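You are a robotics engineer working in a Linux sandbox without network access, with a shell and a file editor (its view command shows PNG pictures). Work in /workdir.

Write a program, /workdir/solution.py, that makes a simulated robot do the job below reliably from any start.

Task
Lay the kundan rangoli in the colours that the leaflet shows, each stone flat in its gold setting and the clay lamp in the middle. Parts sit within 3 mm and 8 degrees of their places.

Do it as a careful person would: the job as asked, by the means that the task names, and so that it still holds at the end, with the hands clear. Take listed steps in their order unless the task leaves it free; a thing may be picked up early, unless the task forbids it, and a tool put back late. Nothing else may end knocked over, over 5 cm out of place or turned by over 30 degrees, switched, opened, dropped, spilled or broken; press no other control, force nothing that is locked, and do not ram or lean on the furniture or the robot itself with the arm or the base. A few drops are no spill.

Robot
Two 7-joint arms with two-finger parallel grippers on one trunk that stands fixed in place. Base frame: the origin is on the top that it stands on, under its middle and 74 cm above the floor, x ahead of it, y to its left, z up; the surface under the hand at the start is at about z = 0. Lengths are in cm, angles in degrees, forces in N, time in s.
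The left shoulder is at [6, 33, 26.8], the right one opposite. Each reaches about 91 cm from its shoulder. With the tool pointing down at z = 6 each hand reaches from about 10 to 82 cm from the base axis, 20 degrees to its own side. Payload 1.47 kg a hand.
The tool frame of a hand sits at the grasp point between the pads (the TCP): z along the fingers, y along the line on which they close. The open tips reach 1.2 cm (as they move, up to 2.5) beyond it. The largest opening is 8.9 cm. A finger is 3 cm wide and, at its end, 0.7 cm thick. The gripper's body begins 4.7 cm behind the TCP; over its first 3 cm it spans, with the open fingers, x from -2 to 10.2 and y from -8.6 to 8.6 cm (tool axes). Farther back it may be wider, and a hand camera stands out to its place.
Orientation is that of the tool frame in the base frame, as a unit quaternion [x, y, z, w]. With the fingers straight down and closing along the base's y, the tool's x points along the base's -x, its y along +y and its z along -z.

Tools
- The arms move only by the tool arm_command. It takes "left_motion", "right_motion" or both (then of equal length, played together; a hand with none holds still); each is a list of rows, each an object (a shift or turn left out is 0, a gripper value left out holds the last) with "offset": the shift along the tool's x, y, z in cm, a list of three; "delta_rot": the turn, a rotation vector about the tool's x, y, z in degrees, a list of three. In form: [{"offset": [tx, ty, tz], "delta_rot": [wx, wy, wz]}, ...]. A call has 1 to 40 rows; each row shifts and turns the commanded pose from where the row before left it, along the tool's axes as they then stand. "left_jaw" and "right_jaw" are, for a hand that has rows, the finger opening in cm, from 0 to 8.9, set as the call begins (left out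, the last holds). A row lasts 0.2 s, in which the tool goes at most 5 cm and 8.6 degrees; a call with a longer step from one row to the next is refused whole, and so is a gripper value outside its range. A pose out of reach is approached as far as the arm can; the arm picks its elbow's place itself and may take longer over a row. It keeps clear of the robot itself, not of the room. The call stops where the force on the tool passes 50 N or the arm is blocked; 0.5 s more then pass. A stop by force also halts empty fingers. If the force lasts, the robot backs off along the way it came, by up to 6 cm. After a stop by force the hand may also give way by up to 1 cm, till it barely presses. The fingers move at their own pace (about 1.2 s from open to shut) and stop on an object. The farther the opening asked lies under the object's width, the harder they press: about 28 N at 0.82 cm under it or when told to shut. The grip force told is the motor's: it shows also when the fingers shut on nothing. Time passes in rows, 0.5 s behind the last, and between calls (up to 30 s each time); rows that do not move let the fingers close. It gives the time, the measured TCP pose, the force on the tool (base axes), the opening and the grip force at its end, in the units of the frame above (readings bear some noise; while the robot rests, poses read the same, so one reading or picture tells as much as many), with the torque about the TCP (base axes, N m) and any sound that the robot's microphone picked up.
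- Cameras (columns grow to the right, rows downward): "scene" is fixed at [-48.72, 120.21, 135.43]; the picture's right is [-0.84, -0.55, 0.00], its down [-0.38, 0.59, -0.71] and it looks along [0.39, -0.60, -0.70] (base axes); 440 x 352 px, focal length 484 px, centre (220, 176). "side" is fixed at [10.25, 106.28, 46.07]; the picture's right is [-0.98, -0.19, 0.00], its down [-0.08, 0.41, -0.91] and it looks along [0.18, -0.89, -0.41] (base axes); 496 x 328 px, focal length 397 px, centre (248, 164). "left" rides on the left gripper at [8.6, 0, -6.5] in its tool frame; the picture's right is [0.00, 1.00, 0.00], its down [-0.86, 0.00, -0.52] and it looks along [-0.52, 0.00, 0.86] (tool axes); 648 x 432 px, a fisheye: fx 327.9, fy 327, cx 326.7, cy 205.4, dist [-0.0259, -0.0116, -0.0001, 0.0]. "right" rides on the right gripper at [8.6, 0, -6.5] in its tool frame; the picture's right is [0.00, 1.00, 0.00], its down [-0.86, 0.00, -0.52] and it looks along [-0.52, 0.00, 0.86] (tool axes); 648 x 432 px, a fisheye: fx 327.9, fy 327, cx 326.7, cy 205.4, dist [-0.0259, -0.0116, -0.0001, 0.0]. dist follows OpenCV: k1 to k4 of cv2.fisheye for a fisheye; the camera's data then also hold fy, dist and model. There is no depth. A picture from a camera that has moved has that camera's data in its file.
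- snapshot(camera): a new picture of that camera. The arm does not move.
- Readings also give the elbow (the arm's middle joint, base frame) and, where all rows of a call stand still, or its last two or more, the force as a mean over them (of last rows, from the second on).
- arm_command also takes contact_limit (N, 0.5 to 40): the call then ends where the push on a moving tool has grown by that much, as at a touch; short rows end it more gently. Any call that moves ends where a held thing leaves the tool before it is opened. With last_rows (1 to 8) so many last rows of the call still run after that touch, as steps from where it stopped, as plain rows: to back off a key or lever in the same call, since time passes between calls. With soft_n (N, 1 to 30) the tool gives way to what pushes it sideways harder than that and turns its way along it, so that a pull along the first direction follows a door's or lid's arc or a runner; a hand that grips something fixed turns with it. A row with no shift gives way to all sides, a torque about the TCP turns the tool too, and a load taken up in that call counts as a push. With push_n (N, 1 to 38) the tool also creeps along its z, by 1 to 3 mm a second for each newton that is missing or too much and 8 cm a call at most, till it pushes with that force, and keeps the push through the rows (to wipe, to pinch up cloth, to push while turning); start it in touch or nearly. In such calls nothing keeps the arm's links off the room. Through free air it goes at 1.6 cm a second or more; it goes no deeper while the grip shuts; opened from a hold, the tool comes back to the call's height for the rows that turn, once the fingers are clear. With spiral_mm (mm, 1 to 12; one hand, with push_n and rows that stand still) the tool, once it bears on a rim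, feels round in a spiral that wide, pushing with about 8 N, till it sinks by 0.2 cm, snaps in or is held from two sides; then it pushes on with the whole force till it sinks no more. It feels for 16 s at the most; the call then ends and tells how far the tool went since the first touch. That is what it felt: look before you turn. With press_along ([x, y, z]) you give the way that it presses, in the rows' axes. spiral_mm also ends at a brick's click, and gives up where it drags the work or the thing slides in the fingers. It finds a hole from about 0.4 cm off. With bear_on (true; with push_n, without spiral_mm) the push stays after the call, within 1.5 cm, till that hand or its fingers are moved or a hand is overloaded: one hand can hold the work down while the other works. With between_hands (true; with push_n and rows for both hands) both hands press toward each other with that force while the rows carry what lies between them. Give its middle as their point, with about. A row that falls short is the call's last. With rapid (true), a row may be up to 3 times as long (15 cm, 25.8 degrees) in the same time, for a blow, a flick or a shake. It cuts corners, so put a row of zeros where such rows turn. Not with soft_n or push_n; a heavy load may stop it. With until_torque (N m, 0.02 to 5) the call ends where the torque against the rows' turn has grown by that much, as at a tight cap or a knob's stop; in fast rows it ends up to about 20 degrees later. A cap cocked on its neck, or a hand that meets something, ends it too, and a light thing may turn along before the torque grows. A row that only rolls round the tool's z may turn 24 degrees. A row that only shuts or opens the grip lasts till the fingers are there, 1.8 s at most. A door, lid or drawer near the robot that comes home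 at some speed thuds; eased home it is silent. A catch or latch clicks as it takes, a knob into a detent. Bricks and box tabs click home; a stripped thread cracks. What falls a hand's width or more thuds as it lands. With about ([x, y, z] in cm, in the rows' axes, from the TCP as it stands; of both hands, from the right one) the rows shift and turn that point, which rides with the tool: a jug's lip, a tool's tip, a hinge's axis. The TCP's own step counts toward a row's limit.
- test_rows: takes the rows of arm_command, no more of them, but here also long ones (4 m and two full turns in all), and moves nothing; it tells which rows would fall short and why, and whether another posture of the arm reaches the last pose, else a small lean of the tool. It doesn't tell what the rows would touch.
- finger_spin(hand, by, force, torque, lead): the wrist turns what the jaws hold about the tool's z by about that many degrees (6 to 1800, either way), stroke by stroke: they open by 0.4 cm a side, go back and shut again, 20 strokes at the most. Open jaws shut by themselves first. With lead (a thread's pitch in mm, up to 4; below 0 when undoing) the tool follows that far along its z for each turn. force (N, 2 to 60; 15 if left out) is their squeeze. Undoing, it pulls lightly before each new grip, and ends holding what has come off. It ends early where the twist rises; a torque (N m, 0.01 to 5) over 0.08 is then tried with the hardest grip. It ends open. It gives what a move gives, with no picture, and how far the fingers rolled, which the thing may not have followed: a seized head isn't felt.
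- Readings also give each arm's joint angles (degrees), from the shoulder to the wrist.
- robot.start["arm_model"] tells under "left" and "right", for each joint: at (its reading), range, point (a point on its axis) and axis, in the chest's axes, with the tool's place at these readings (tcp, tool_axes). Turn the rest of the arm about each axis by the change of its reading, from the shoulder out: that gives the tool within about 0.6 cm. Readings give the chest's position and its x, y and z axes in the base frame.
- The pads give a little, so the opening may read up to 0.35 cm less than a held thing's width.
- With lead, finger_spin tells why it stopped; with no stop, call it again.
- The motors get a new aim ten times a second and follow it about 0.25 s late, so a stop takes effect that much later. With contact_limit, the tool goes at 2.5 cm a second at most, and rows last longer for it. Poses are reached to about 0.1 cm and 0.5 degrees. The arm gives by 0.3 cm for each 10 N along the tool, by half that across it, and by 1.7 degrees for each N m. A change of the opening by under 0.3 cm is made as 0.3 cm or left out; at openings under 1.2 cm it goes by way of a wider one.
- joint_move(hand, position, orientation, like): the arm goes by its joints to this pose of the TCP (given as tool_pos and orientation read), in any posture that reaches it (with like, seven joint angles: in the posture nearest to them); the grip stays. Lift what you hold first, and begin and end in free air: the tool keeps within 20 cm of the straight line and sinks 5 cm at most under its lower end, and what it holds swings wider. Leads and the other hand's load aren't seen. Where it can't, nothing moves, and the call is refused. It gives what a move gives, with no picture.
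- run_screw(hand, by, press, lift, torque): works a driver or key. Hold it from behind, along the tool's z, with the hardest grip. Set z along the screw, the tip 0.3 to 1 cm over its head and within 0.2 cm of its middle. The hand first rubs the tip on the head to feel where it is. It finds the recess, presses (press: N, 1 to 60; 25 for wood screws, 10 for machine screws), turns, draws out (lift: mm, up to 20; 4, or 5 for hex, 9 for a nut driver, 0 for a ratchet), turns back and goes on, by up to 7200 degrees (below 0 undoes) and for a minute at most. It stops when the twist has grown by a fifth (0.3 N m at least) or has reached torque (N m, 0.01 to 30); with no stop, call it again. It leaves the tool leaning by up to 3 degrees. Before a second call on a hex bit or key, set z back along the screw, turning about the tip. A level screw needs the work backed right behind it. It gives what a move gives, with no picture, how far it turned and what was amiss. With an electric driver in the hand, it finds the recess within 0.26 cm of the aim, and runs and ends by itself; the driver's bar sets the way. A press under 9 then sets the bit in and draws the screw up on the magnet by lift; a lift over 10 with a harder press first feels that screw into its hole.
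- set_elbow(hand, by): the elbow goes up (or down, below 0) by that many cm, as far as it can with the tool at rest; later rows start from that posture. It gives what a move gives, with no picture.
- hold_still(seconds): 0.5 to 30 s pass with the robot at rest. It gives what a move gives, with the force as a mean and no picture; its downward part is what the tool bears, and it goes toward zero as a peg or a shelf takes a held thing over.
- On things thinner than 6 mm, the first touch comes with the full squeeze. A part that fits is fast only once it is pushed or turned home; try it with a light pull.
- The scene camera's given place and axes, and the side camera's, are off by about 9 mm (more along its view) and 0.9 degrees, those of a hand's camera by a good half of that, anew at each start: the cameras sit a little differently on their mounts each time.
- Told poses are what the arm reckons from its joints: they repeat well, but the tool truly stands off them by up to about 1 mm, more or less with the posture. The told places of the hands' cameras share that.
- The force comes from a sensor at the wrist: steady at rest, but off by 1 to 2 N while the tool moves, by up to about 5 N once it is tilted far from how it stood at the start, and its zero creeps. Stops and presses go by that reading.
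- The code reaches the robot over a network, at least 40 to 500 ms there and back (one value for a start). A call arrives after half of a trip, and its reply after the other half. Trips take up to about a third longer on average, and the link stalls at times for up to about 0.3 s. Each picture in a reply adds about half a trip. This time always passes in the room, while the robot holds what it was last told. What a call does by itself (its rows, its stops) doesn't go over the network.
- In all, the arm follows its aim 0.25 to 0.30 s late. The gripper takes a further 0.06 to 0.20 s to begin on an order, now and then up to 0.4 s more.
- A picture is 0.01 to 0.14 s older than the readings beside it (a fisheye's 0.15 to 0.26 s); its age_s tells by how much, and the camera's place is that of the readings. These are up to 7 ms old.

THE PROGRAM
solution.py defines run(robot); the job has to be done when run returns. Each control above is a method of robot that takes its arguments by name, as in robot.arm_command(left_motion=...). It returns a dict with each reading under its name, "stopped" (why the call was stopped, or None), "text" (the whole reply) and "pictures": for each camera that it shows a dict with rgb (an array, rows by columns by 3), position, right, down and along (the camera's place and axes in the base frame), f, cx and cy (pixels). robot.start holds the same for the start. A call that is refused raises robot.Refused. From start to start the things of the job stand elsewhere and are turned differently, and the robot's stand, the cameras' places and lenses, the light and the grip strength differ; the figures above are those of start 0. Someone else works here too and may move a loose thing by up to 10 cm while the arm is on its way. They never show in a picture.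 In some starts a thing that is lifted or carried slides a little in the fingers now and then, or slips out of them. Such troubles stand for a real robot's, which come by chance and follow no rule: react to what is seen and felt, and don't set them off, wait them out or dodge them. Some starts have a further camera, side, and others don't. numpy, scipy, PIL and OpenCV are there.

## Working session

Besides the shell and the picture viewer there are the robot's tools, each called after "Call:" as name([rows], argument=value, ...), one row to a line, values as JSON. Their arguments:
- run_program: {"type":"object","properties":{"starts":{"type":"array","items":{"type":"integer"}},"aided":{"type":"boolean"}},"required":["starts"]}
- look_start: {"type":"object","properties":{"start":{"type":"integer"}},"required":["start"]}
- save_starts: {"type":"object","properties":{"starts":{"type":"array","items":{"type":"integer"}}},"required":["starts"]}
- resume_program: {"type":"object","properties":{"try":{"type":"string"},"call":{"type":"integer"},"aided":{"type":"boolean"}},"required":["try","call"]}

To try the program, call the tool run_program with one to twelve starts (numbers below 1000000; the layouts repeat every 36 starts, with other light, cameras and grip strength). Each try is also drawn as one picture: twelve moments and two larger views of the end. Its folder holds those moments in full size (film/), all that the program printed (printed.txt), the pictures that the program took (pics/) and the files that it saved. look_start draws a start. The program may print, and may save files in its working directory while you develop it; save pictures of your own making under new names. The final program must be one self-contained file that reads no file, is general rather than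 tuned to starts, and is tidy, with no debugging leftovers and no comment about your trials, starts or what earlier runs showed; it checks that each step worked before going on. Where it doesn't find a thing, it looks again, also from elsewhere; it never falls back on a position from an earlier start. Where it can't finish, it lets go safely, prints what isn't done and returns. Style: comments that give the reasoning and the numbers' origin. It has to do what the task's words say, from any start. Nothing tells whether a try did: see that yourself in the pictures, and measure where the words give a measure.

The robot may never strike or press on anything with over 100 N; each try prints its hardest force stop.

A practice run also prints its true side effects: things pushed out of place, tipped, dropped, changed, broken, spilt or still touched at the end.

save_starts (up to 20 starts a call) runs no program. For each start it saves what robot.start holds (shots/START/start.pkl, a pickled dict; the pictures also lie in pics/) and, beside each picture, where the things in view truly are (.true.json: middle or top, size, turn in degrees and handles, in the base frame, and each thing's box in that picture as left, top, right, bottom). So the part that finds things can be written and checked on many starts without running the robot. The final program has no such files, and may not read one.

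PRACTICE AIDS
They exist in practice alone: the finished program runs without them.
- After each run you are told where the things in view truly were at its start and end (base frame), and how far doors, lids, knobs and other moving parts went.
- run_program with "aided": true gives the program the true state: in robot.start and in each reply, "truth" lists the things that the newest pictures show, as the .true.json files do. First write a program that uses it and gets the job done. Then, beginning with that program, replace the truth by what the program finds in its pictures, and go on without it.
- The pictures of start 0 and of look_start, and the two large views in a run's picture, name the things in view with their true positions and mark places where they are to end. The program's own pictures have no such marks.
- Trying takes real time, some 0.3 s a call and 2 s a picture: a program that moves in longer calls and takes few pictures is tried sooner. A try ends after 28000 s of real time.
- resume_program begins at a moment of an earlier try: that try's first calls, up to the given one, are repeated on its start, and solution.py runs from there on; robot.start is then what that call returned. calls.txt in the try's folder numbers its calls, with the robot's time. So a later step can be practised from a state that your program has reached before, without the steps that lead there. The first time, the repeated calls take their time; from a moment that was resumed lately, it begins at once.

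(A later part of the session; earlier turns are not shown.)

```bash
cd /workdir && cat src/p8_job.py
```

```text
# ---------------------------------------------------------------------------------------------
# The job.
# ---------------------------------------------------------------------------------------------
HOVER = RIM_HEIGHT + 0.6  # a part's height over its setting while it is lined up
# A setting leaves less than 1 mm of play. If a part meets the rim, it is tried beside that place:
# first toward and away from the camera, which is the direction that one view tells worst.
FEELING = [(0, 0), (0.09, 0), (-0.09, 0), (0.05, 0.08), (0.05, -0.08), (-0.05, 0.08), (-0.05, -0.08),
           (0.18, 0), (-0.18, 0)]


class Job:
    def __init__(self, robot):
        self.arms = Arms(robot)
        self.parts, self.settings = [], []
        self.mirages = []    # what was sighted but turned out to be no part
        self.doubts = []     # places to look at before the work goes on
        self.plate_lost = False
        self.hand = "left"   # the one that worked last
        self.held = None     # the part in that hand
        self.grip = None     # how it is held
        self.gripped = None  # its pose in the tool's frame

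    @property
    def room(self):
        return self.arms.room

    # ----- Getting to know the place -----

    def prepare(self):
        arms, views = self.arms, []
        # Back and up, with the camera turned down: away from the leaflet, wherever that stands.
        arms.line("left", pointing_down([28, arms.tool("left")[1, 3], 34], 0, 15))
        for hand in HANDS:
            self.hand = hand
            views += self.calibrate_hand(hand)
            measure_room(views, self.room)
            if hand == "left":
                self.read_colours()
            views += self.survey(hand)
        measure_room(views, self.room)

    def calibrate_hand(self, hand):
        arms = self.arms
        for side in (0, 0, 15, -15, 30, -30):
            middle = self.room.plate[:3, 3] + [0, side, 0]
            first = arms.look(hand) if not arms.parked else arms.look_at(hand, middle, eyes_round(middle, 8, 29, (150, 180, 210)), 15)
            plate = find_plate(first) if first else None
            if plate is None:
                arms.park(other_than(hand))
                continue
            if hand == "left":
                arms.room = Room(plate)
            middle = np.append(plate[:2, 3], PLATE_TOP)
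            arms.lens[hand].grey = mat_colour(first, plate)
            views = [View(first.picture, first.lens)]
            for out, up, directions in ((16, 17, (170, 190)), (8, 16, (90, 110)), (3, 15, range(0, 360, 30)),
                                        (8, 16, (250, 270)), (8, 21, (330, 0, 30))):
                views.append(arms.look_at(hand, middle, eyes_round(middle, out, up, directions), 15))
            views = [view for view in views if view]
            plate = calibrate(views, plate) if len(views) > 3 else None
            if plate is not None:
                self.room.plate = plate
                return views
        raise Setback(f"the {hand} camera does not find the plate")

    def read_colours(self):
        for out, up in ((19, 17), (14, 20), (24, 20)):
            target = on_leaflet(self.room.leaflet_foot, np.zeros(2)) - [0.5, 0, 0]
            view = self.arms.look_at(self.hand, target, eyes_round(target, out, up, (150, 165, 180)), 20)
            reading = view and read_leaflet(view, self.room.leaflet_foot)
            if reading:
                self.room.leaflet_foot, tints = reading
                self.settings = [Setting(shape, radius, direction, tints.get((shape, direction), "clay"))
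                                 for shape, radius, directions in STEPS for direction in directions]
                return
        raise Setback("the leaflet cannot be read")

    def survey(self, hand):
        """Views of one arm's half of the table: by the plate and by the arm's own column."""
        (x, y), side = self.room.plate[:2, 3], 1 if hand == "left" else -1
        spots = [(x + 6, y + side * 20), (x + 6, y + side * 46), (12, side * 52), (12, side * 14)]
        views = [self.look_down(spot, 34, [hand]) for spot in spots]
        return [view for view in views if view]

    def look_down(self, spot, height, hands=None):
        target = np.array([spot[0], max(spot[1], self.room.right_wall + 8), 0])
        for hand in hands or self.hands_for(target):
            view = self.arms.look_at(hand, target, np.vstack([eyes_round(target, out, height) for out in (5, 10)]), 15)
            if view:
                self.hand = hand
                self.note(view)
                return view
        return None

    def hands_for(self, place):
        """Both hands, first the one on whose side a place is; in the middle, the one at work."""
        return sorted(HANDS, key=lambda hand: place[1] * (-1 if hand == "left" else 1) - 12 * (hand == self.hand))

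    def plate_in(self, view):
        plate = plate_in_view(view, self.room.plate)
        if plate is None:
            self.plate_lost = True
            raise Setback("the plate's dots are not where they were")
        return plate

    def find_plate_again(self):
        """The laid stones hide the petals, so the plate is taken to have turned the least that
        fits both rings of dots."""
        old, self.plate_lost = self.room.plate, False
        view = self.arms.look_at(self.hand, old[:3, 3], eyes_round(old[:3, 3], 8, 29), 15)
        plate = view and find_plate(view)
        if plate is not None and plate_in_view(view, old) is None:
            plate = plate_in_view(view, min(plate @ frame(turn("z", np.arange(0, 360, 15))),
                                            key=lambda plate: angle_of(inverse(old) @ plate)))
            if plate is not None:
                self.room.plate = plate
                for part in self.laid():
                    part.lies_at(plate @ inverse(old) @ part.pose, 0)

    # ----- Keeping track of the parts -----

    def note(self, view):
        """Brings the list of parts up to date with what a view shows."""
        seen = []
        for tint, place, distance in sightings(view, self.room):
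            if self.hidden(view, place) or any(
                    mirage.tint == tint and np.linalg.norm(mirage.place - place) < 2 for mirage in self.mirages):
                continue
            known = [part for part in self.parts if np.linalg.norm(part.place - place)
                     < (2.8 if part.tint == tint or (part.shape is LAMP and tint in ("orange", "yellow", "red")) else 0)]
            if not known:
                self.parts.append(Part(tint, place, distance))
                seen.append(self.parts[-1])
                continue
            part = min(known, key=lambda part: np.linalg.norm(part.place - place))
            seen.append(part)
            if part.tint == tint and not part.setting:
                part.sightings += 1
                # A highlight can take half of a patch away and so shift its middle.
                astray = distance < 28 and np.linalg.norm(part.place - place) > 1.6 and (
                    part.pose is None or agreement(view, tint, part.pose) < 0.6)
                if astray or distance < part.seen_from:
                    part.place, part.seen_from, part.pose = place, distance, None
        self.parts = [part for part in self.parts if part.setting or part in seen or not self.gone(part, view)]

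    def hidden(self, view, place):
        """Whether the line of sight to a place passes by the held part."""
        return self.held and unit(place - view.eye) @ unit(
            centre_of(self.held.shape, view.tool @ self.gripped) - view.eye) > np.cos(np.radians(18))

    def gone(self, part, view):
        """Whether a view from close by shows nothing of the part's tint where it was."""
        pixels = view.project(part.place + np.pad(np.vstack([regular(9, 0.4), regular(12, 0.9)]), ((0, 0), (0, 1))))
        if np.linalg.norm(part.place - view.eye) > 32 or not view.holds(pixels, 20).all() or pixels[:, 1].max() > 230:
            return False  # from that row down, the fingers may hide it
        return (not patches(view.sample(pixels[None]), part.tint).any() and not self.hidden(view, part.place)
                and self.room.in_sight(view.eye, part.place))

    def laid(self):
        return [part for part in self.parts if part.setting]

    def loose(self, tint):
        return [part for part in self.parts if part.tint == tint and not part.setting]

    def others(self, part):
        return [other for other in self.parts if other is not part]

    def props(self, part):
        """The measured parts that this one is near enough to lean on."""
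        return [other for other in self.others(part) if other.pose is not None
                and other.distance(part.place) < part.shape.radius]

    def free_settings(self, tint):
        taken = [part.setting for part in self.parts]
        return [setting for setting in self.settings if setting.tint == tint and setting not in taken]

    def search(self, tint, around):
        """Looks the table over from nearer, outward from a point, till a part of the tint shows."""
        self.mirages = [mirage for mirage in self.mirages if mirage.tint != tint]
        x, y = self.room.plate[:2, 3]
        spots = np.array([(a, b) for a in np.arange(x + 24, -8, -18) for b in np.arange(y - 58, y + 60, 19)])
        for spot in sorted(spots, key=lambda spot: np.linalg.norm(spot - around[:2])):
            if not self.loose(tint):
                self.look_down(spot, 27)

    def close_views(self, part):
        """Views of a part from close by and from sides that differ by 42 degrees or more."""
        views = []
        for hand in self.hands_for(part.place):
            while len(views) < 5:
                eyes = np.vstack([eyes_round(part.place, 10.5, 15.5), eyes_round(part.place, 12, 21)])
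                for view in views:
                    eyes = eyes[unit(eyes - part.place) @ unit(view.eye - part.place) < np.cos(np.radians(42))]
                view = self.arms.look_at(hand, part.place, eyes[:12] if len(eyes) > 17 else eyes)
                view = view or self.arms.look_at(hand, part.place, eyes)
                if view is None:
                    break
                self.hand = hand
                views.append(view)
                self.note(view)
                yield view

    def examine(self, part):
        """Measures a part's pose, and its neighbours', from two or more close views."""
        views = []
        for view in self.close_views(part):
            views = [*views[-2:], view]
            if part not in self.parts:
                raise Setback(f"the {part} is no longer where it was")
            # Where other parts hide some of it, a third view has to make up for a lower score.
            if len(views) > 1 and self.measure(part, views, 0.42 if len(views) > 2 and self.props(part) else 0.55):
                for other in self.others(part):
                    if other.pose is None and np.linalg.norm(other.place - part.place) < 8:
                        self.measure(other, views, 0.55)
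                return views
        self.parts = self.others(part)
        self.mirages.append(part)
        raise Setback(f"what was taken for a {part} does not fit one")

    def measure(self, part, views, least):
        pose, face, score = lying_pose(views, part.tint, part.place, self.room, self.props(part))
        if score < least:
            return False
        part.lies_at(pose, face)
        # Two entries at one place are one part.
        twins = [other for other in self.others(part)
                 if other.tint == part.tint and np.linalg.norm(other.place - part.place) < 1.5]
        self.parts = [other for other in self.parts if other not in twins]
        part.setting = next((twin.setting for twin in twins if twin.setting), None)
        return True

    def refit(self, part, views):
        """Refines a lying part's pose with one more view, in which its edges or else its tint must
        show that it is still where it was."""
        lying = part.face, self.room, self.props(part)
        pose, _ = fit_lying(views, part.tint, part.pose, *lying, (5, 3, 2.5))
        check, score = fit_lying(views[-1:], part.tint, pose, *lying, (4, 2.5))
        by_edges = score > (0.3 if self.props(part) else 0.42) and np.linalg.norm(centre_of(part.shape, check) - part.place) < 0.4
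        if not by_edges and agreement(views[-1], part.tint, pose) < 0.75:
            part.pose = None
            raise Setback(f"the {part} is not where it was measured")
        part.lies_at(pose, part.face)

    # ----- Taking a part -----

    def plan_grasp(self, part, to_setting):
        """(hand, grasp, posture over it, whether the part can go straight into a setting), or None."""
        level = part.face == 0 and self.room.level_at(part.place) < PLATE_TOP and not self.props(part)
        for straight in (True, False) if level and to_setting else (False,):
            grasps = grasps_of(part, self.room, self.others(part), straight)
            if straight:
                grasps = [grasp for grasp in grasps if len(self.placings(part, grasp.grip, in_hand(part, grasp))[0])]
            else:
                grasps = [grasp._replace(cost=grasp.cost + righting(part.shape, grasp.grip, in_hand(part, grasp))[1])
                          for grasp in grasps]
            best = (np.inf,)
            for rank, hand in enumerate(self.hands_for(part.place)):
                for opening in dict.fromkeys(grasp.opening for grasp in sorted(grasps, key=lambda grasp: grasp.cost)):
                    group = [grasp._replace(cost=grasp.cost + 25 * rank) for grasp in grasps
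                             if grasp.opening == opening and grasp.cost + 50 * rank < best[0]]
                    best = min(best, self.reach_grasp(hand, part, group, straight) or best, key=lambda plan: plan[0])
            if len(best) > 1 and (best[0] < 170 or not straight):
                return best[1:]
        return None

    def reach_grasp(self, hand, part, grasps, straight):
        """The best of some grasps with one opening for this hand, as (cost, *plan), or None."""
        while grasps:
            space = self.arms.space(hand, grasps[0].opening)
            chains = space.way_down(np.array([grasp.tool for grasp in grasps]))
            # After a setback, the next grasp is a different one.
            costs = np.array([grasp.cost + 150 * sum(angle_of(inverse(tool) @ grasp.tool) < 12 for tool in part.failed)
                              for grasp in grasps]) + self.arms.rng.random(len(grasps)) * 15 * part.setbacks
            best = self.arms.posture_for(hand, chains, costs, space)
            if best is None:
                return None
            grasp = grasps.pop(best[1])
            if not straight or self.plan_placing(hand, part, grasp.grip, in_hand(part, grasp), best[2]):
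                return best[0], hand, grasp, best[2], straight
        return None
< truncated lines 283-290 >
...ok(hand))
        self.note(views[-1])
        if part not in self.parts or part.pose is None:
            raise Setback(f"the {part} is no longer where it was")
        self.refit(part, views)
        goal = part.pose @ on_part
        if hand_room(goal[None], [grasp.opening], self.room, self.others(part))[1] < 0:
            raise Setback("something has come to lie in the fingers' way")
        part.failed.append(goal)
        if arms.space(hand, grasp.opening).of_arm(follow(hand, arms.joints(hand), goal)[0]) < -1.0:
            raise Setback("the arm's posture leaves no room to go down")
        _, near, _ = arms.space(hand, grasp.opening).way_down(goal)
        stopped = arms.command(hand, rows_between(views[-1].tool, near, 0.45) + [STILL] + rows_between(near, goal, 0.4),
                               grasp.opening, contact_limit=6)
        views.append(arms.look(hand))
        if stopped or np.linalg.norm(views[-1].tool[:3, 3] - goal[:3, 3]) > 0.3:
            part.pose = None
            raise Setback(f"the fingers did not get down to the {part}")
        part.failed.clear()
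        self.refit(part, views)
        self.parts = self.others(part)
        self.hold(part, grasp.grip, squared_up(grasp.grip, inverse(views[-1].tool) @ part.pose))
        # 0.9 cm under the part's width gives the full squeeze, and shows if it is lost.
        arms.rise(hand, grasp.grip.width - 0.9)
        self.check_hold()

    def hold(self, part, grip=None, gripped=None):
        self.held, self.grip, self.gripped = part, grip, gripped
        self.arms.load[self.hand] = part and load_of(part.shape, gripped)

    def check_hold(self):
        """The pads give by up to 0.35 cm; empty, they close by 0.9 cm."""
        part = self.held
        if self.arms.opening(self.hand) < self.grip.width - 0.65:
            self.hold(None)
            self.doubts += [part.place, self.arms.tool(self.hand)[:3, 3]]
            raise Setback(f"the {part} is not in the fingers")

    def look_at_held(self, least=0.4):
        """A view, and how far it shows the held part from where it was gripped, with at least that score.

        One view cannot tell a slide along the fingers from one across them, so a part that has
        slid by more than the view's own error is put down and taken anew."""
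        view = self.arms.look(self.hand)
        self.check_hold()
        slide, score = slide_in_hand(view, self.held.tint, self.gripped, [0.1, 0.1, 0.01, 0.2, 2, 0.3])
        if score < least or np.abs(slide[:3]).max() > 0.15 or abs(slide[4]) > 2.5:
            raise Setback(f"the {self.held} has moved in the fingers")
        return view, slide

    # ----- Putting a part down -----

    def placings(self, part, grip, held):
        """Tool poses that put the held part into a free setting with room for the fingers: the
        poses, their costs, and for each the setting and the part's pose on the plate."""
        others = self.others(part)
        options = [(setting, seat) for setting in self.free_settings(part.tint) for seat in setting.seats
                   if all(other.setting or other.distance(carry(self.room.plate @ seat, part.shape.corners)).min() > 0
                          for other in others)]
        tools = self.room.plate @ np.reshape([seat for _, seat in options], (-1, 4, 4)) @ inverse(held)
        ground, parts = hand_room(tools, [grip.width + 0.7], self.room, others)
        good = np.flatnonzero((ground > 0) & (parts > 0.3))
        return tools[good], 20 * np.maximum(1.2 - parts[good], 0), [options[k] for k in good]

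    def plan_placing(self, hand, part, grip, held, start=None):
        tools, costs, options = self.placings(part, grip, held)
        space = self.arms.space(hand, grip.width, load_of(part.shape, held))
        best = self.arms.posture_for(hand, space.way_down(tools), costs, space, start)
        return best and (best[2], *options[best[1]])

    def lay(self):
        """Carries the held part to a free setting, lines it up there and lowers it in."""
        arms, hand, part = self.arms, self.hand, self.held
        plan = self.plan_placing(hand, part, self.grip, self.gripped)
        if not plan:
            raise Setback("no setting can be reached with this grasp")
        posture, setting, seat = plan
        arms.travel(hand, posture)
        view, slide = self.look_at_held()
        # Measured up here: lower down, the rims show behind the part's outline.
        held = shifted(self.gripped, slide[:3] * [0.5, 1, 0])
        for _ in range(4):
            goal = self.plate_in(view) @ seat @ inverse(held)
            hover = shifted(goal, HOVER * UP)
            if np.linalg.norm(view.tool[:3, 3] - hover[:3, 3]) < 0.3:
                break
            if arms.line(hand, hover, view.tool, stride=0.45, contact_limit=4):
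                self.check_hold()
                self.doubts.append(goal[:3, 3])
                raise Setback("something is in the way over the setting")
            view, _ = self.look_at_held()
        else:
            raise Setback(f"the {part} does not come to stand over its setting")
        self.lower(view, goal)
        self.let_go(self.room.plate @ seat, 0, 1.0)
        part.setting = setting
        view = arms.look(hand)
        self.note(view)
        if not self.looks_seated(part, view):
            self.check_seat(part)

    def lower(self, view, goal):
        """Lowers the held part till it touches; the height tells the plate from the setting's rim."""
        sideways = unit(goal[:3, :2].T * [1, 1, 0])
        for shift in FEELING:
            aim = shifted(goal, shift @ sideways)
            over = shifted(aim, (RIM_HEIGHT + 0.2) * UP)
            lifted = shifted(view.tool, max(over[2, 3] - view.tool[2, 3], 0) * UP)
            # At 3 mm a second, the push grows by only 2 N more until the arm has stopped.
            self.arms.command(self.hand, rows_between(view.tool, lifted, 0.3) + rows_between(lifted, over, 0.2) + [STILL]
                              + rows_between(over, shifted(aim, -0.2 * UP), 0.06), contact_limit=2)
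            view, _ = self.look_at_held(0.25)  # the rim hides some of the outline now
            if view.tool[2, 3] - goal[2, 3] < 0.4 * RIM_HEIGHT:
                return
        raise Setback(f"the {self.held} stands on the rim")

    def let_go(self, pose, face, wider):
        """Opens the fingers that much wider, rises, and lists the part as lying at the pose."""
        part = self.held
        self.hold(None)
        part.lies_at(pose, face)
        self.parts.append(part)
        self.arms.rise(self.hand, self.arms.opening(self.hand) + wider)

    def put_aside(self):
        """Puts the held part down on a free spot of the mat, as upright as the wrist allows."""
        arms, hand, part, held = self.arms, self.hand, self.held, self.gripped
        x0, x1, y0, y1 = self.room.mat
        lean, _ = righting(part.shape, self.grip, held)
        for _ in range(4):
            self.check_hold()
            spots = np.array([(x, y, MAT_TOP) for x in np.arange(x0 + 5, x1 - 4.9, 2.0) for y in np.arange(y0 + 5, y1 - 4.9, 2.0)])
            free = np.min([np.linalg.norm(spots - self.room.plate[:3, 3], axis=1) - PLATE_RADIUS,
                           *[other.distance(spots + UP) for other in self.parts]], 0)
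            costs = 12 * np.maximum(7 - free, 0) + 0.3 * np.linalg.norm(spots - arms.tool(hand)[:3, 3], axis=1) + 0.2 * np.abs(spots[:, 1])
            order = np.argsort(costs)[:min(40, (free > part.shape.radius + 0.7).sum())]
            turns = frame(turn("z", np.arange(0, 360, 30)) @ lean)
            corners = carry(turns @ held, part.shape.corners)
            foot = np.concatenate([corners[..., :2].mean(1), corners[..., 2:].min(1)], 1)
            tools = frame(turns[:, :3, :3], spots[order, None] - foot).reshape(-1, 4, 4)
            ground, parts = hand_room(tools, [self.grip.width + 2.0], self.room, self.parts)
            good = (ground > min(0.1, ground.max() - 0.05)) & (parts > 0.8)
            space = arms.space(hand)
            best = arms.posture_for(hand, space.way_down(tools[good]), np.repeat(costs[order], len(turns))[good], space)
            if best is None:
                lean = pointing_down(np.zeros(3))[:3, :3]
                continue
            goal = tools[good][best[1]]
            arms.travel(hand, best[2])
            self.check_hold()
            self.note(arms.look(hand))
            body = carry(goal @ held, part.shape.corners)
            if all(other.distance(body).min() > 0.4 for other in self.parts):
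                self.set_down(goal)
                return
        raise Setback("no free spot on the mat")

    def set_down(self, goal):
        """The part may have slid by a centimetre, so the last two are felt."""
        arms, hand, part = self.arms, self.hand, self.held
        near = shifted(goal, 2 * UP)
        arms.command(hand, rows_between(arms.tool(hand), near, 0.7) + rows_between(near, shifted(goal, -0.5 * UP), 0.12),
                     contact_limit=3)
        self.check_hold()
        self.let_go(arms.tool(hand) @ self.gripped, None, 2.0)
        part.pose, part.seen_from = None, 40.0

    # ----- Checking what is laid -----

    def looks_seated(self, part, view):
        """Whether a view shows a laid part's outline within 2.5 mm of its setting."""
        seat = self.plate_in(view) @ inverse(self.room.plate) @ part.pose

        def level(T):
            return (inverse(seat) @ T)[2, [0, 1, 3]] / [0.005, 0.005, 0.01]
        pose, score = fit_outline([view], part.tint, seat, level, (4, 2.5), PLATE_FLOOR)
        return score > 0.45 and np.linalg.norm(pose[:3, 3] - seat[:3, 3]) < 0.25 and (
            part.shape is LAMP or angle_of(inverse(seat) @ pose) < 6)

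    def check_seat(self, part):
        """Unless one of three close views shows a laid part in its setting, it counts as loose."""
        if not any(self.looks_seated(part, view) for view in islice(self.close_views(part), 3)):
            part.setting, part.pose = None, None
            raise Setback(f"the {part} is not flat in its setting")

    def inspect(self):
        """Looks at all that is laid from two sides, and closer at what neither view confirms."""
        middle, doubtful = self.room.plate[:3, 3], self.laid()
        hand = self.hands_for(middle)[0]
        for directions in ((105, 120, 135), (225, 240, 255)):
            view = self.arms.look_at(hand, middle, eyes_round(middle, 8, 24, directions), 12)
            if view:
                self.hand = hand
                self.note(view)
                doubtful = [part for part in doubtful if not self.looks_seated(part, view)]
        for part in doubtful:
            self.attempt(self.check_seat, part)

    # ----- The steps -----

    def handle(self, part, to_setting):
        views = self.examine(part)
        if part.setting:
            return
        plan = self.plan_grasp(part, to_setting)
        if plan is None:
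            neighbours = [other for other in self.others(part) if not other.setting
                          and other.distance(part.place) < part.shape.radius + 4 and other.setbacks <= part.setbacks]
            part.setbacks += 1
            if not neighbours:
                raise Setback(f"no free grasp on the {part}")
            self.handle(min(neighbours, key=lambda other: other.distance(part.place)), False)
            return
        hand, grasp, posture, straight = plan
        self.take(part, views, hand, grasp, posture)
        if straight:
            self.lay()
        else:
            self.put_aside()

    def attempt(self, step, *arguments):
        """Does a step and tells whether it worked. If not, what is still held goes onto the mat,
        and where a part may have fallen is looked at."""
        try:
            step(*arguments)
            return True
        except Setback as setback:
            print("Setback:", setback)
        for _ in range(4):
            try:
                if self.held:
                    self.put_aside()
                self.arms.rise(self.hand)
                if self.plate_lost:
                    self.find_plate_again()
                while self.doubts:
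                    self.look_down(self.doubts.pop(), 25)
                return False
            except Setback as setback:
                print("Setback:", setback)
        if self.held:
            raise Setback(f"the {self.held} cannot be put down")
        return False

    def next_part(self, wanted):
        here = self.arms.tool(self.hand)[:3, 3]
        # What has come to lie on the plate is in the way, and is taken first.
        strays = [part for part in self.parts if not part.setting and part.setbacks < 3
                  and self.room.level_at(part.place) == PLATE_TOP]
        return min(strays or [part for tint in wanted for part in self.loose(tint) if part.setbacks < 8], default=None,
                   key=lambda part: 60 * part.setbacks + 30 * (part.sightings < 2) + np.linalg.norm(part.place - here)
                   + 40 * (self.hands_for(part.place)[0] != self.hand))

    def do_step(self, shape):
        tints = [tint for tint in SHAPE_OF if SHAPE_OF[tint] is shape]
        searches = []
        for _ in range(15 + 5 * sum(setting.shape is shape for setting in self.settings)):
            wanted = [tint for tint in tints if self.free_settings(tint)]
            part = self.next_part(wanted) if wanted else None
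            missing = [tint for tint in wanted if not self.loose(tint) and searches.count(tint) < 4]
            if part:
                if not self.attempt(self.handle, part, part.tint in wanted):
                    part.setbacks += 1
            elif missing:
                if self.attempt(self.search, missing[0], self.arms.tool(self.hand)[:3, 3]):
                    searches += [missing[0]] * (1 if self.loose(missing[0]) else 4)
            else:
                return

    def unfilled(self):
        return [setting for tint in SHAPE_OF for setting in self.free_settings(tint)]

    def work(self):
        self.prepare()
        for _ in range(3):
            for shape, _, _ in STEPS:
                self.do_step(shape)
            if self.attempt(self.inspect) and not self.unfilled():
                return

    def finish(self):
        """Whatever is still held is set down where it is, and both arms are parked."""
        arms = self.arms
        if self.held:
            tool = arms.tool(self.hand)
            self.set_down(shifted(tool, -carry(tool @ self.gripped, self.held.shape.corners)[:, 2].min() * UP))
        for hand in (self.hand, other_than(self.hand)):
            arms.park(hand)


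def run(robot):
    job = Job(robot)
    for stage in (job.work, job.finish):
        try:
            stage()
        except Setback as setback:
            print("Not done:", setback)
    for setting in job.unfilled():
        print(f"Not done: the {setting.tint} {setting.shape.name} at {setting.direction} degrees")
```

```bash
cd /workdir && sed -n 278,294p src/p8_job.py; cat dev/hooks.py; cat dev/ed.py; cat dev/dv.py | head -80; grep -n "" runs/016_start29/log.txt | sed -n 1,60p | cut -c1-220
```

```text
                return None
            grasp = grasps.pop(best[1])
            if not straight or self.plan_placing(hand, part, grasp.grip, in_hand(part, grasp), best[2]):
                return best[0], hand, grasp, best[2], straight
        return None

    def take(self, part, views, hand, grasp, posture):
        arms = self.arms
        on_part = inverse(part.pose) @ grasp.tool
        views = views if hand == self.hand else []
        self.hand = hand
        arms.travel(hand, posture)
        views.append(arms.look(hand))
        self.note(views[-1])
        if part not in self.parts or part.pose is None:
            raise Setback(f"the {part} is no longer where it was")
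        self.refit(part, views)


# ================= development hooks (never in the final file) =================
import pickle as _pk, traceback as _tb, functools as _ft
np.set_printoptions(suppress=True, precision=2, linewidth=200)
_S = dict(n=0, clock=0.0, truth=None, t0=time.time(), job=None, log=[], sb=0)
_F = open('log.txt', 'w')
_LIMIT = 900
class _Abort(BaseException): pass
def _p(*a): print('[%4d %4.0f]' % (_S['n'], _S['clock']), *[str(x).replace('\n', ' ') for x in a], flush=True, file=_F)
def _pp(sh, T): return '%s tilt %.1f yaw %.1f' % (centre_of(sh, T), tilt_of(T), np.degrees(np.arctan2(T[1, 0], T[0, 0])))
class _R:
    def __init__(s, r): s.r = r; s.start = r.start; s.Refused = r.Refused
    def __getattr__(s, k):
        f = getattr(s.r, k)
        def g(**kw):
            _S['n'] += 1
            if _S['n'] > _LIMIT: raise _Abort()
            q0 = _S['job'].arms.joints(kw['hand']) if k == 'joint_move' else None
            try: rep = f(**kw)
            except s.Refused as e:
                _p('    REFUSED', k, str(e)[:50], q0, np.array(kw.get('like', [])).round()); raise
            _S['clock'] = rep.get('clock', _S['clock'])
            if rep.get('truth'): _S['truth'] = rep['truth']
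            txt = rep.get('text', '')
            if k in ('arm_command', 'joint_move'):
                h = kw.get('hand') or ('left' if 'left_motion' in kw else 'right')
                extra = [l[:90] for l in txt.splitlines() if any(w in l.lower() for w in ('leant', 'sound', 'thud', 'heard', 'short'))]
                dev = ''
                if k == 'joint_move':
                    q = np.array(rep[h + '_joint angles']); d = np.abs(q - kw['like']).max()
                    dev = 'OFF %.0f %s %s %s' % (d, q0.round(), np.round(kw['like']), q.round()) if d > 10 else ''
                    _S['log'].append(('move', _S['n'], h, q0, np.array(kw['like']), q))
                if rep['stopped'] or extra or dev or kw.get('contact_limit') or (h + '_jaw') in kw:
                    _p('   ', k, h, 'at', np.array(rep[h + '_tool_pos']), 'w', rep[h + '_grip_width'], 'F', rep[h + '_wrist_force'], 'STOP:' + str(rep['stopped'])[8:70] if rep['stopped'] else '', extra or '', dev)
            return rep
        return g
def _truth(place):
    t = _S['truth']
    if not t: return ''
    t = t['things'] if isinstance(t, dict) else t
    if not t: return ''
    e = min(t, key=lambda e: np.linalg.norm(np.array(e.get('centre', [99] * 3)) - place))
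    d = place - np.array(e.get('centre', [99] * 3))
    return 'TRUE d=%s yaw %s tilt %s' % (d, e.get('yaw'), e.get('tilt')) if np.linalg.norm(d) < 2 else ''
def _wrap(owner, name, before=None, after=None):
    f = getattr(owner, name) if owner else globals()[name]
    @_ft.wraps(f)
    def g(*a, **k):
        if before: before(*a, **k)
        c = time.process_time(); r = f(*a, **k)
        if after: after(r, time.process_time() - c, *a, **k)
        return r
    setattr(owner, name, g) if owner else globals().__setitem__(name, g)
def _look(r, dt, s, hand):
    r.n = _S['n']; r.hand = hand; _S['view'] = r
    _S['log'].append(('view', r.n, hand, r.tool, s.lens[hand].fix.copy(), s.lens[hand].grey.copy(), s.opening(hand)))
    if _S.get('goal') is not None:
        d = _S['goal'][:3, :3].T @ (r.tool[:3, 3] - _S['goal'][:3, 3])
        _p('  touch', r.n, 'height %.2f' % (r.tool[2, 3] - _S['goal'][2, 3]), 'xy', d[:2], 'turn', Rotation.from_matrix(_S['goal'][:3, :3].T @ r.tool[:3, :3]).as_rotvec(degrees=True))
_wrap(Arms, 'look', after=_look)
_wrap(Job, 'lower', before=lambda s, v, g: _S.update(goal=g), after=lambda *a: _S.update(goal=None))
_wrap(Job, 'calibrate_hand', after=lambda r, dt, s, h: _p('calibrated', h, s.arms.lens[h].fix, s.arms.lens[h].grey, 'plate', s.room.plate[:3, 3], 'yaw %.2f' % np.degrees(np.arctan2(s.room.plate[1, 0], s.room.plate[0, 0]))))
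_wrap(Job, 'prepare', after=lambda r, dt, s: (_S.update(ready=1), _p('room', np.array(s.room.mat), '%.1f %.1f' % (s.room.right_wall, s.room.front_wall), s.room.leaflet_foot, ''.join(x.tint[0] for x in s.settings)), _p('  parts', len(s.parts), ''.join(sorted(x.tint[0] for x in s.parts))), [_p('  part', x.tint, x.place, x.sightings, '%.0f' % x.seen_from) for x in s.parts]))
_wrap(Job, 'handle', before=lambda s, p, t: _p('== handle', p, p.place, 'setbacks', p.setbacks, 'seen', p.sightings, t))
_wrap(None, 'lying_pose', after=lambda r, dt, vs, tint, near, room, props: (_S['log'].append(('lying', _S['n'], [v.n for v in vs], tint, near, r)), _p('  lying', tint, [v.n for v in vs], None if r[0] is None else _pp(SHAPE_OF[tint], r[0]), 'face', r[1], 'score %.2f' % r[2], 'props %d' % len(props), 'cpu %.1f' % dt, '' if r[0] is None else _truth(centre_of(SHAPE_OF[tint], r[0])))))
_wrap(Job, 'plan_grasp', after=lambda r, dt, s, p, t: _p('  grasp NONE') if r is None else _p('  grasp', r[0], 'straight' if r[3] else 'ASIDE', 'tool', r[1].tool[:3, 3], 'tilt %.0f' % (180 - tilt_of(r[1].tool)), 'open %.1f' % r[1].opening, 'cost %.0f' % r[1].cost, 'q', r[2].round(), 'cpu %.1f' % dt))
def _fit(r, dt, *a, **k): _S['fit'] = r
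_wrap(None, 'fit_outline', after=_fit)
_wrap(Job, 'refit', after=lambda r, dt, s, p, vs: _p('  refit', vs[-1].n, _pp(p.shape, p.pose), 'score %.2f' % _S['fit'][1], _truth(p.place)))
def _held(r, dt, v, tint, held, spread):
    sh = SHAPE_OF[tint]
    _S['log'].append(('held', v.n, tint, held, r[0], r[1]))
    _p('  held', v.n, 'd', r[0][:3], 'pitch %.1f' % r[0][4], 'score %.2f' % r[1], _truth(centre_of(sh, v.tool @ held)))
_wrap(None, 'slide_in_hand', after=_held)
def _seated(r, dt, s, part, v):
    T, sc = _S['fit']; seat = _S['plate'] @ inverse(s.room.plate) @ part.pose
    _S['log'].append(('seat', v.n, part.tint, seat, T, sc))
    _p('  seated' if r else '  DOUBT', v.n, part, part.setting.direction, 'off', T[:3, 3] - seat[:3, 3], 'turn %.1f' % angle_of(inverse(seat) @ T), 'score %.2f' % sc, _truth(part.place))
_wrap(Job, 'looks_seated', after=_seated)
_wrap(Job, 'check_seat', before=lambda s, p: _p('  check seat', p))
_wrap(Job, 'inspect', before=lambda s: _p('== inspect'))
_wrap(Job, 'find_plate_again', before=lambda s: _p('== find plate again'))
_wrap(Part, '__init__', after=lambda r, dt, s, *a: _S.get('ready') and _p('  new part', s, s.place, '%.0f' % s.seen_from))
_wrap(Job, 'gone', after=lambda r, dt, s, p, v: r and _p('  gone', p, p.place))
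def _plate(r, dt, v, plate, *a, **k):
    if _S.get('pv') != v.n: _p('  plate', v.n, None if r is None else r[:3, 3] - plate[:3, 3])
    _S.update(plate=r, pv=v.n)
_wrap(None, 'plate_in_view', after=_plate)
_wrap(Job, 'put_aside', before=lambda s: _p('  put aside'))
_wrap(Job, 'set_down', before=lambda s, g: _p('  set down', _pp(s.held.shape, g @ s.gripped), 'tool', g[:3, 3], 'tilt %.0f' % (180 - tilt_of(g))))
_wrap(Job, 'search', before=lambda s, t, a: _p('  search', t))
_wrap(Setback, '__init__', before=lambda s, *a: (_S.update(goal=None, sb=_S['sb'] + 1), _p('  !! SETBACK', *a, '(fit %.2f)' % _S.get('fit', (0, 0))[1])))
_wrap(Job, '__init__', after=lambda r, dt, s, robot: _S.update(job=s))
_run = run
def run(robot):
    import builtins
    globals()['print'] = lambda *a, **k: None if a[:1] == ('Setback:',) else builtins.print(*a, **k)
    try: _run(_R(robot))
    except BaseException: _tb.print_exc(file=__import__('sys').stdout, limit=-4); _tb.print_exc(file=_F)
    j = _S['job']
    _p('END', 'laid', len(j.laid()), 'loose', [(p.tint, p.place) for p in j.parts if not p.setting])
    print('laid', len(j.laid()), 'setbacks', _S['sb'], 'calls', _S['n'], 'real %.0f' % (time.time() - _S['t0']))
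    _pk.dump(dict(log=_S['log'], plate=j.room.plate, room=vars(j.room)), open('log.pkl', 'wb'))
def sub(f,a,b,n=1):
    f='/workdir/src/'+f; s=open(f).read(); assert s.count(a)>=1,(f,a); assert n==0 or s.count(a)==n,(f,a,s.count(a)); open(f,'w').write(s.replace(a,b))
def cut(f,a,b,new):
    f='/workdir/src/'+f; s=open(f).read(); i=s.index(a); j=s.index(b,i) if b else len(s); open(f,'w').write(s[:i]+new+s[j:])
from lib import *
import pickle,sys
np.set_printoptions(suppress=True,precision=2,linewidth=170)
def grid(ims,cols):
    H=max(i.shape[0] for i in ims);W=max(i.shape[1] for i in ims); M=np.zeros(((len(ims)+cols-1)//cols*H,cols*W,3),np.uint8)
    for k,i in enumerate(ims): M[k//cols*H:k//cols*H+i.shape[0],k%cols*W:k%cols*W+i.shape[1]]=i
    return M
def save(name,rgb): cv2.imwrite('/workdir/tmp/'+name,rgb[...,::-1])
def show(v,tint,pose,out=260,edges=True,text="",floor=-9):
    sh=SHAPE_OF[tint]; c=v.project(centre_of(sh,pose)); h=(sh.radius+.8)*328/np.linalg.norm(centre_of(sh,pose)-v.eye); k=out/(2*h)
    g=np.linspace(-h,h,out); uv=np.stack(np.meshgrid(g,g),-1)+c
    im=cv2.remap(v.picture['rgb'],uv.astype(np.float32),None,cv2.INTER_CUBIC); im=(255*(im/255.)**.75).astype(np.uint8)
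    p,px,n=outline_of(v,sh,pose,floor)
    if len(p):
        o,cl=edge_offsets(v,tint,px,n,2.5)
        for a,b,w in zip(px,px+n*o[:,None],cl):
            cv2.circle(im,tuple(((a-c+h)*k*16).astype(int)),12,(0,255,255),-1,cv2.LINE_AA,4)
            if edges and w>.2: cv2.circle(im,tuple(((b-c+h)*k*16).astype(int)),8,(255,0,255),-1,cv2.LINE_AA,4)
    cv2.putText(im,text,(3,14),0,.45,(255,255,255))
    return im
def old():
    d=pickle.load(open('/workdir/runs/005_start0/data.pkl','rb')); p=np.load('/workdir/tmp/p_005_start0.npy'); L={h:Lens() for h in HANDS}
    L['left'].fix=p[6:16]; L['right'].fix=p[16:26]; L['left'].grey=np.array([1.2,.99,.81]); L['right'].grey=np.array([1.2,.99,.81]); V=[]
    for e in d['log']:
        if e['cam'] in L: v=View(e['rep']['pictures'][e['cam']],L[e['cam']]); v.tag=e['tag']; v.hand=e['cam']; V.append(v)
    return V,L
def pp(sh,T): return '%s tilt %.1f yaw %.1f'%(centre_of(sh,T),tilt_of(T),np.degrees(np.arctan2(T[1,0],T[0,0])))
import json,glob
class Run:
    def __init__(s,name):
        s.dir=glob.glob('/workdir/runs/%s*'%name)[0]; d=pickle.load(open(s.dir+'/log.pkl','rb')); s.log=d['log']; s.plate=d['plate']
        s.room=Room(s.plate); vars(s.room).update(d['room']); s.views={e[1]:e for e in s.log if e[0]=='view'}
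        s.lens={}; fs=sorted((f[:-4] for f in glob.glob(s.dir+'/pics/*.png') if '/000_' not in f),key=lambda f:int(f.split('/')[-1].split('_')[0])); s.files=dict(zip(sorted(s.views)[::-1],fs[::-1]))
        for e in s.views.values(): L=Lens(); L.fix=e[4]; L.grey=e[5]; s.lens[e[2]]=L
    def view(s,n):
        _,n,hand,tool,fix,grey,op=s.views[n][:7]
        p=json.load(open(s.files[n]+'.json')); p['rgb']=cv2.imread(s.files[n]+'.png')[...,::-1].copy()
        v=View(p,s.lens[hand]); v.tool=tool; v.n=n; v.hand=hand; v.opening=op; return v
    def held(s,n): return [e for e in s.log if e[0]=='held' and e[1]==n]
1:[   8   16]     joint_move left at [30.62 -0.14  8.69] w 8.88 F [0.1, -1.2, -0.2]   OFF 12 [ 52.   6.   2. 130.  -1.  44. 134.] [ 59.  -2.  -6. 150.   3.  20. -10.] [ 47.  -2.   7. 150.   5.  20. -11.]
2:[  13   19] calibrated left [ 0.11  0.12 -0.06 -0.27  0.11  0.42  0.    0.38 -0.02 -0.  ] [1.17 1.01 0.82] plate [34.5  -3.04  1.86] yaw -0.08
3:[  36   63] calibrated right [ 0.24 -0.23  0.6  -0.28  0.26  0.85  0.    0.28  0.15 -0.  ] [1.18 1.01 0.81] plate [34.47 -2.98  1.86] yaw -0.12
4:[  44   84] room [ 18.94  50.94 -44.04  37.86] -72.8 74.1 [52.44 -3.99] crgrgrgobobobypypyp
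5:[  44   84]   parts 20 bbbbcgggoooppprrryyy
6:[  44   84]   part red [39.64 33.82  1.9 ] 4 33
7:[  44   84]   part green [14.89  9.49  1.  ] 9 33
8:[  44   84]   part green [42.53 44.71  1.  ] 4 35
9:[  44   84]   part green [14.68 38.54  1.  ] 4 36
10:[  44   84]   part orange [49.93 36.08  1.9 ] 3 33
11:[  44   84]   part blue [47.4 21.6  1.9] 2 35
12:[  44   84]   part pink [44.97 33.08  1.9 ] 4 32
13:[  44   84]   part pink [10.43 21.68  1.  ] 5 35
14:[  44   84]   part yellow [25.15 24.56  1.9 ] 5 36
15:[  44   84]   part clay [ 18.28 -29.45   1.15] 4 37
16:[  44   84]   part red [ 26.99 -26.39   1.9 ] 5 37
17:[  44   84]   part red [ 40.55 -50.32   1.  ] 4 34
18:[  44   84]   part orange [ 42.4  -38.36   1.9 ] 3 32
19:[  44   84]   part orange [ 31.72 -33.51   1.9 ] 4 35
20:[  44   84]   part blue [ 49.24 -36.3    1.9 ] 2 38
21:[  44   84]   part blue [ 25.09 -38.74   1.9 ] 4 35
22:[  44   84]   part pink [ 15.13 -44.19   1.  ] 4 33
23:[  44   84]   part yellow [ 44.98 -30.36   1.9 ] 3 35
24:[  44   84]   part yellow [ 15.44 -48.86   1.  ] 4 32
25:[  44   84]   part blue [38.11 28.35  1.9 ] 1 55
26:[  44   84] == handle clay lamp [ 18.28 -29.45   1.15] setbacks 0 seen 4 True
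27:[  49   94]   lying clay [46, 49] [ 18.38 -28.62   2.  ] tilt 25.3 yaw 2.3 face None score 0.75 props 0 cpu 0.4 
28:[  49   94]   grasp right ASIDE tool [ 18.68 -28.35   4.25] tilt 25 open 6.3 cost 24 q [ 25. -33.  -4. 167.  -2.  70.  14.] cpu 8.5
29:[  52  107]   refit 52 [ 18.4  -28.64   1.98] tilt 24.7 yaw 3.8 score 0.84 
30:[  53  112]     arm_command right at [ 18.7  -28.41   4.24] w 6.28 F [-0.2, -0.8, 0.4]   
31:[  54  112]   refit 54 [ 18.46 -28.64   2.02] tilt 25.3 yaw 12.1 score 0.56 
32:[  55  116]     arm_command right at [ 20.62 -27.26  11.57] w 5.12 F [-0.5, -0.6, 0.0]   
33:[  55  116]   put aside
34:[  57  119]   set down [ 37.96 -25.03   2.37] tilt 9.3 yaw 19.9 tool [ 38.73 -24.59   4.45] tilt 40
35:[  58  126]     arm_command right at [ 38.75 -24.55   4.55] w 5.12 F [-0.5, -0.9, 0.2] STOP:in row 26 (right hand): the force on the tool changed by as mu  
36:[  59  130]     arm_command right at [ 40.38 -23.56   9.73] w 7.12 F [-0.7, -1.1, 0.0]   
37:[  59  130] == handle clay lamp [ 37.99 -24.99   2.46] setbacks 0 seen 5 True
38:[  63  135]   lying clay [61, 63] [ 38.   -24.98   2.12] tilt 0.1 yaw -80.3 face 0 score 0.85 props 0 cpu 0.4 
39:[  63  135]   grasp right straight tool [ 38.01 -24.98   4.45] tilt 0 open 6.3 cost 0 q [  6. -14.   8. 156.   3.  38. 102.] cpu 4.0
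40:[  65  141]   refit 65 [ 38.   -24.99   2.13] tilt 0.1 yaw -80.3 score 0.92 
41:[  66  145]     arm_command right at [ 38.05 -24.96   4.39] w 6.32 F [-0.4, 0.1, -0.1]   
42:[  67  145]   refit 67 [ 38.01 -25.     2.13] tilt 0.2 yaw -79.5 score 0.85 
43:[  68  149]     arm_command right at [ 37.98 -24.97  10.87] w 5.17 F [-0.2, 0.0, -0.9]   
44:[  71  152]   held 71 d [-0.03  0.04  0.  ] pitch 0.0 score 0.71 
45:[  71  152]   plate 71 [-0.04 -0.05 -0.01]
46:[  72  155]     arm_command right at [34.45 -3.05  6.23] w 5.17 F [0.1, 0.0, -0.4]   
47:[  73  155]   held 73 d [0.   0.04 0.  ] pitch -0.8 score 0.69 
48:[  73  155]   plate 73 [-0.02 -0.02  0.03]
49:[  74  158]     arm_command right at [34.47 -2.9   5.6 ] w 5.17 F [0.2, 0.0, -0.5] STOP:in row 10 (right hand): the force on the tool changed by as mu  
50:[  75  158]   touch 75 height 0.29 xy [-0.05 -0.02] turn [ 0.32 -0.09 -0.22]
51:[  75  158]   held 75 d [0.03 0.04 0.  ] pitch -1.2 score 0.72 
52:[  76  161]     arm_command right at [34.45 -3.06  5.7 ] w 5.17 F [0.0, 0.7, -0.1] STOP:in row 10 (right hand): the force on the tool changed by as mu  
53:[  77  161]   touch 77 height 0.37 xy [0.07 0.04] turn [-0.1   0.41  0.28]
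54:[  77  161]   held 77 d [ 0.02  0.04 -0.  ] pitch -0.9 score 0.72 
55:[  78  162]     arm_command right at [34.49 -3.12  5.77] w 5.17 F [-0.3, 0.4, -0.1] STOP:in row 2 (right hand): the force on the tool changed by as muc  
56:[  79  162]   touch 79 height 0.44 xy [0.16 0.04] turn [-0.11  0.42  0.28]
57:[  79  162]   held 79 d [0.02 0.04 0.  ] pitch -0.9 score 0.70 
58:[  80  166]     arm_command right at [34.44 -3.02  5.34] w 5.17 F [0.1, -0.2, 0.1] STOP:in row 13 (right hand): the force on the tool changed by as mu  
59:[  81  166]   touch 81 height 0.03 xy [0.03 0.07] turn [-0.1  -0.06 -0.22]
60:[  81  166]   held 81 d [0.03 0.04 0.  ] pitch -1.2 score 0.69 
```

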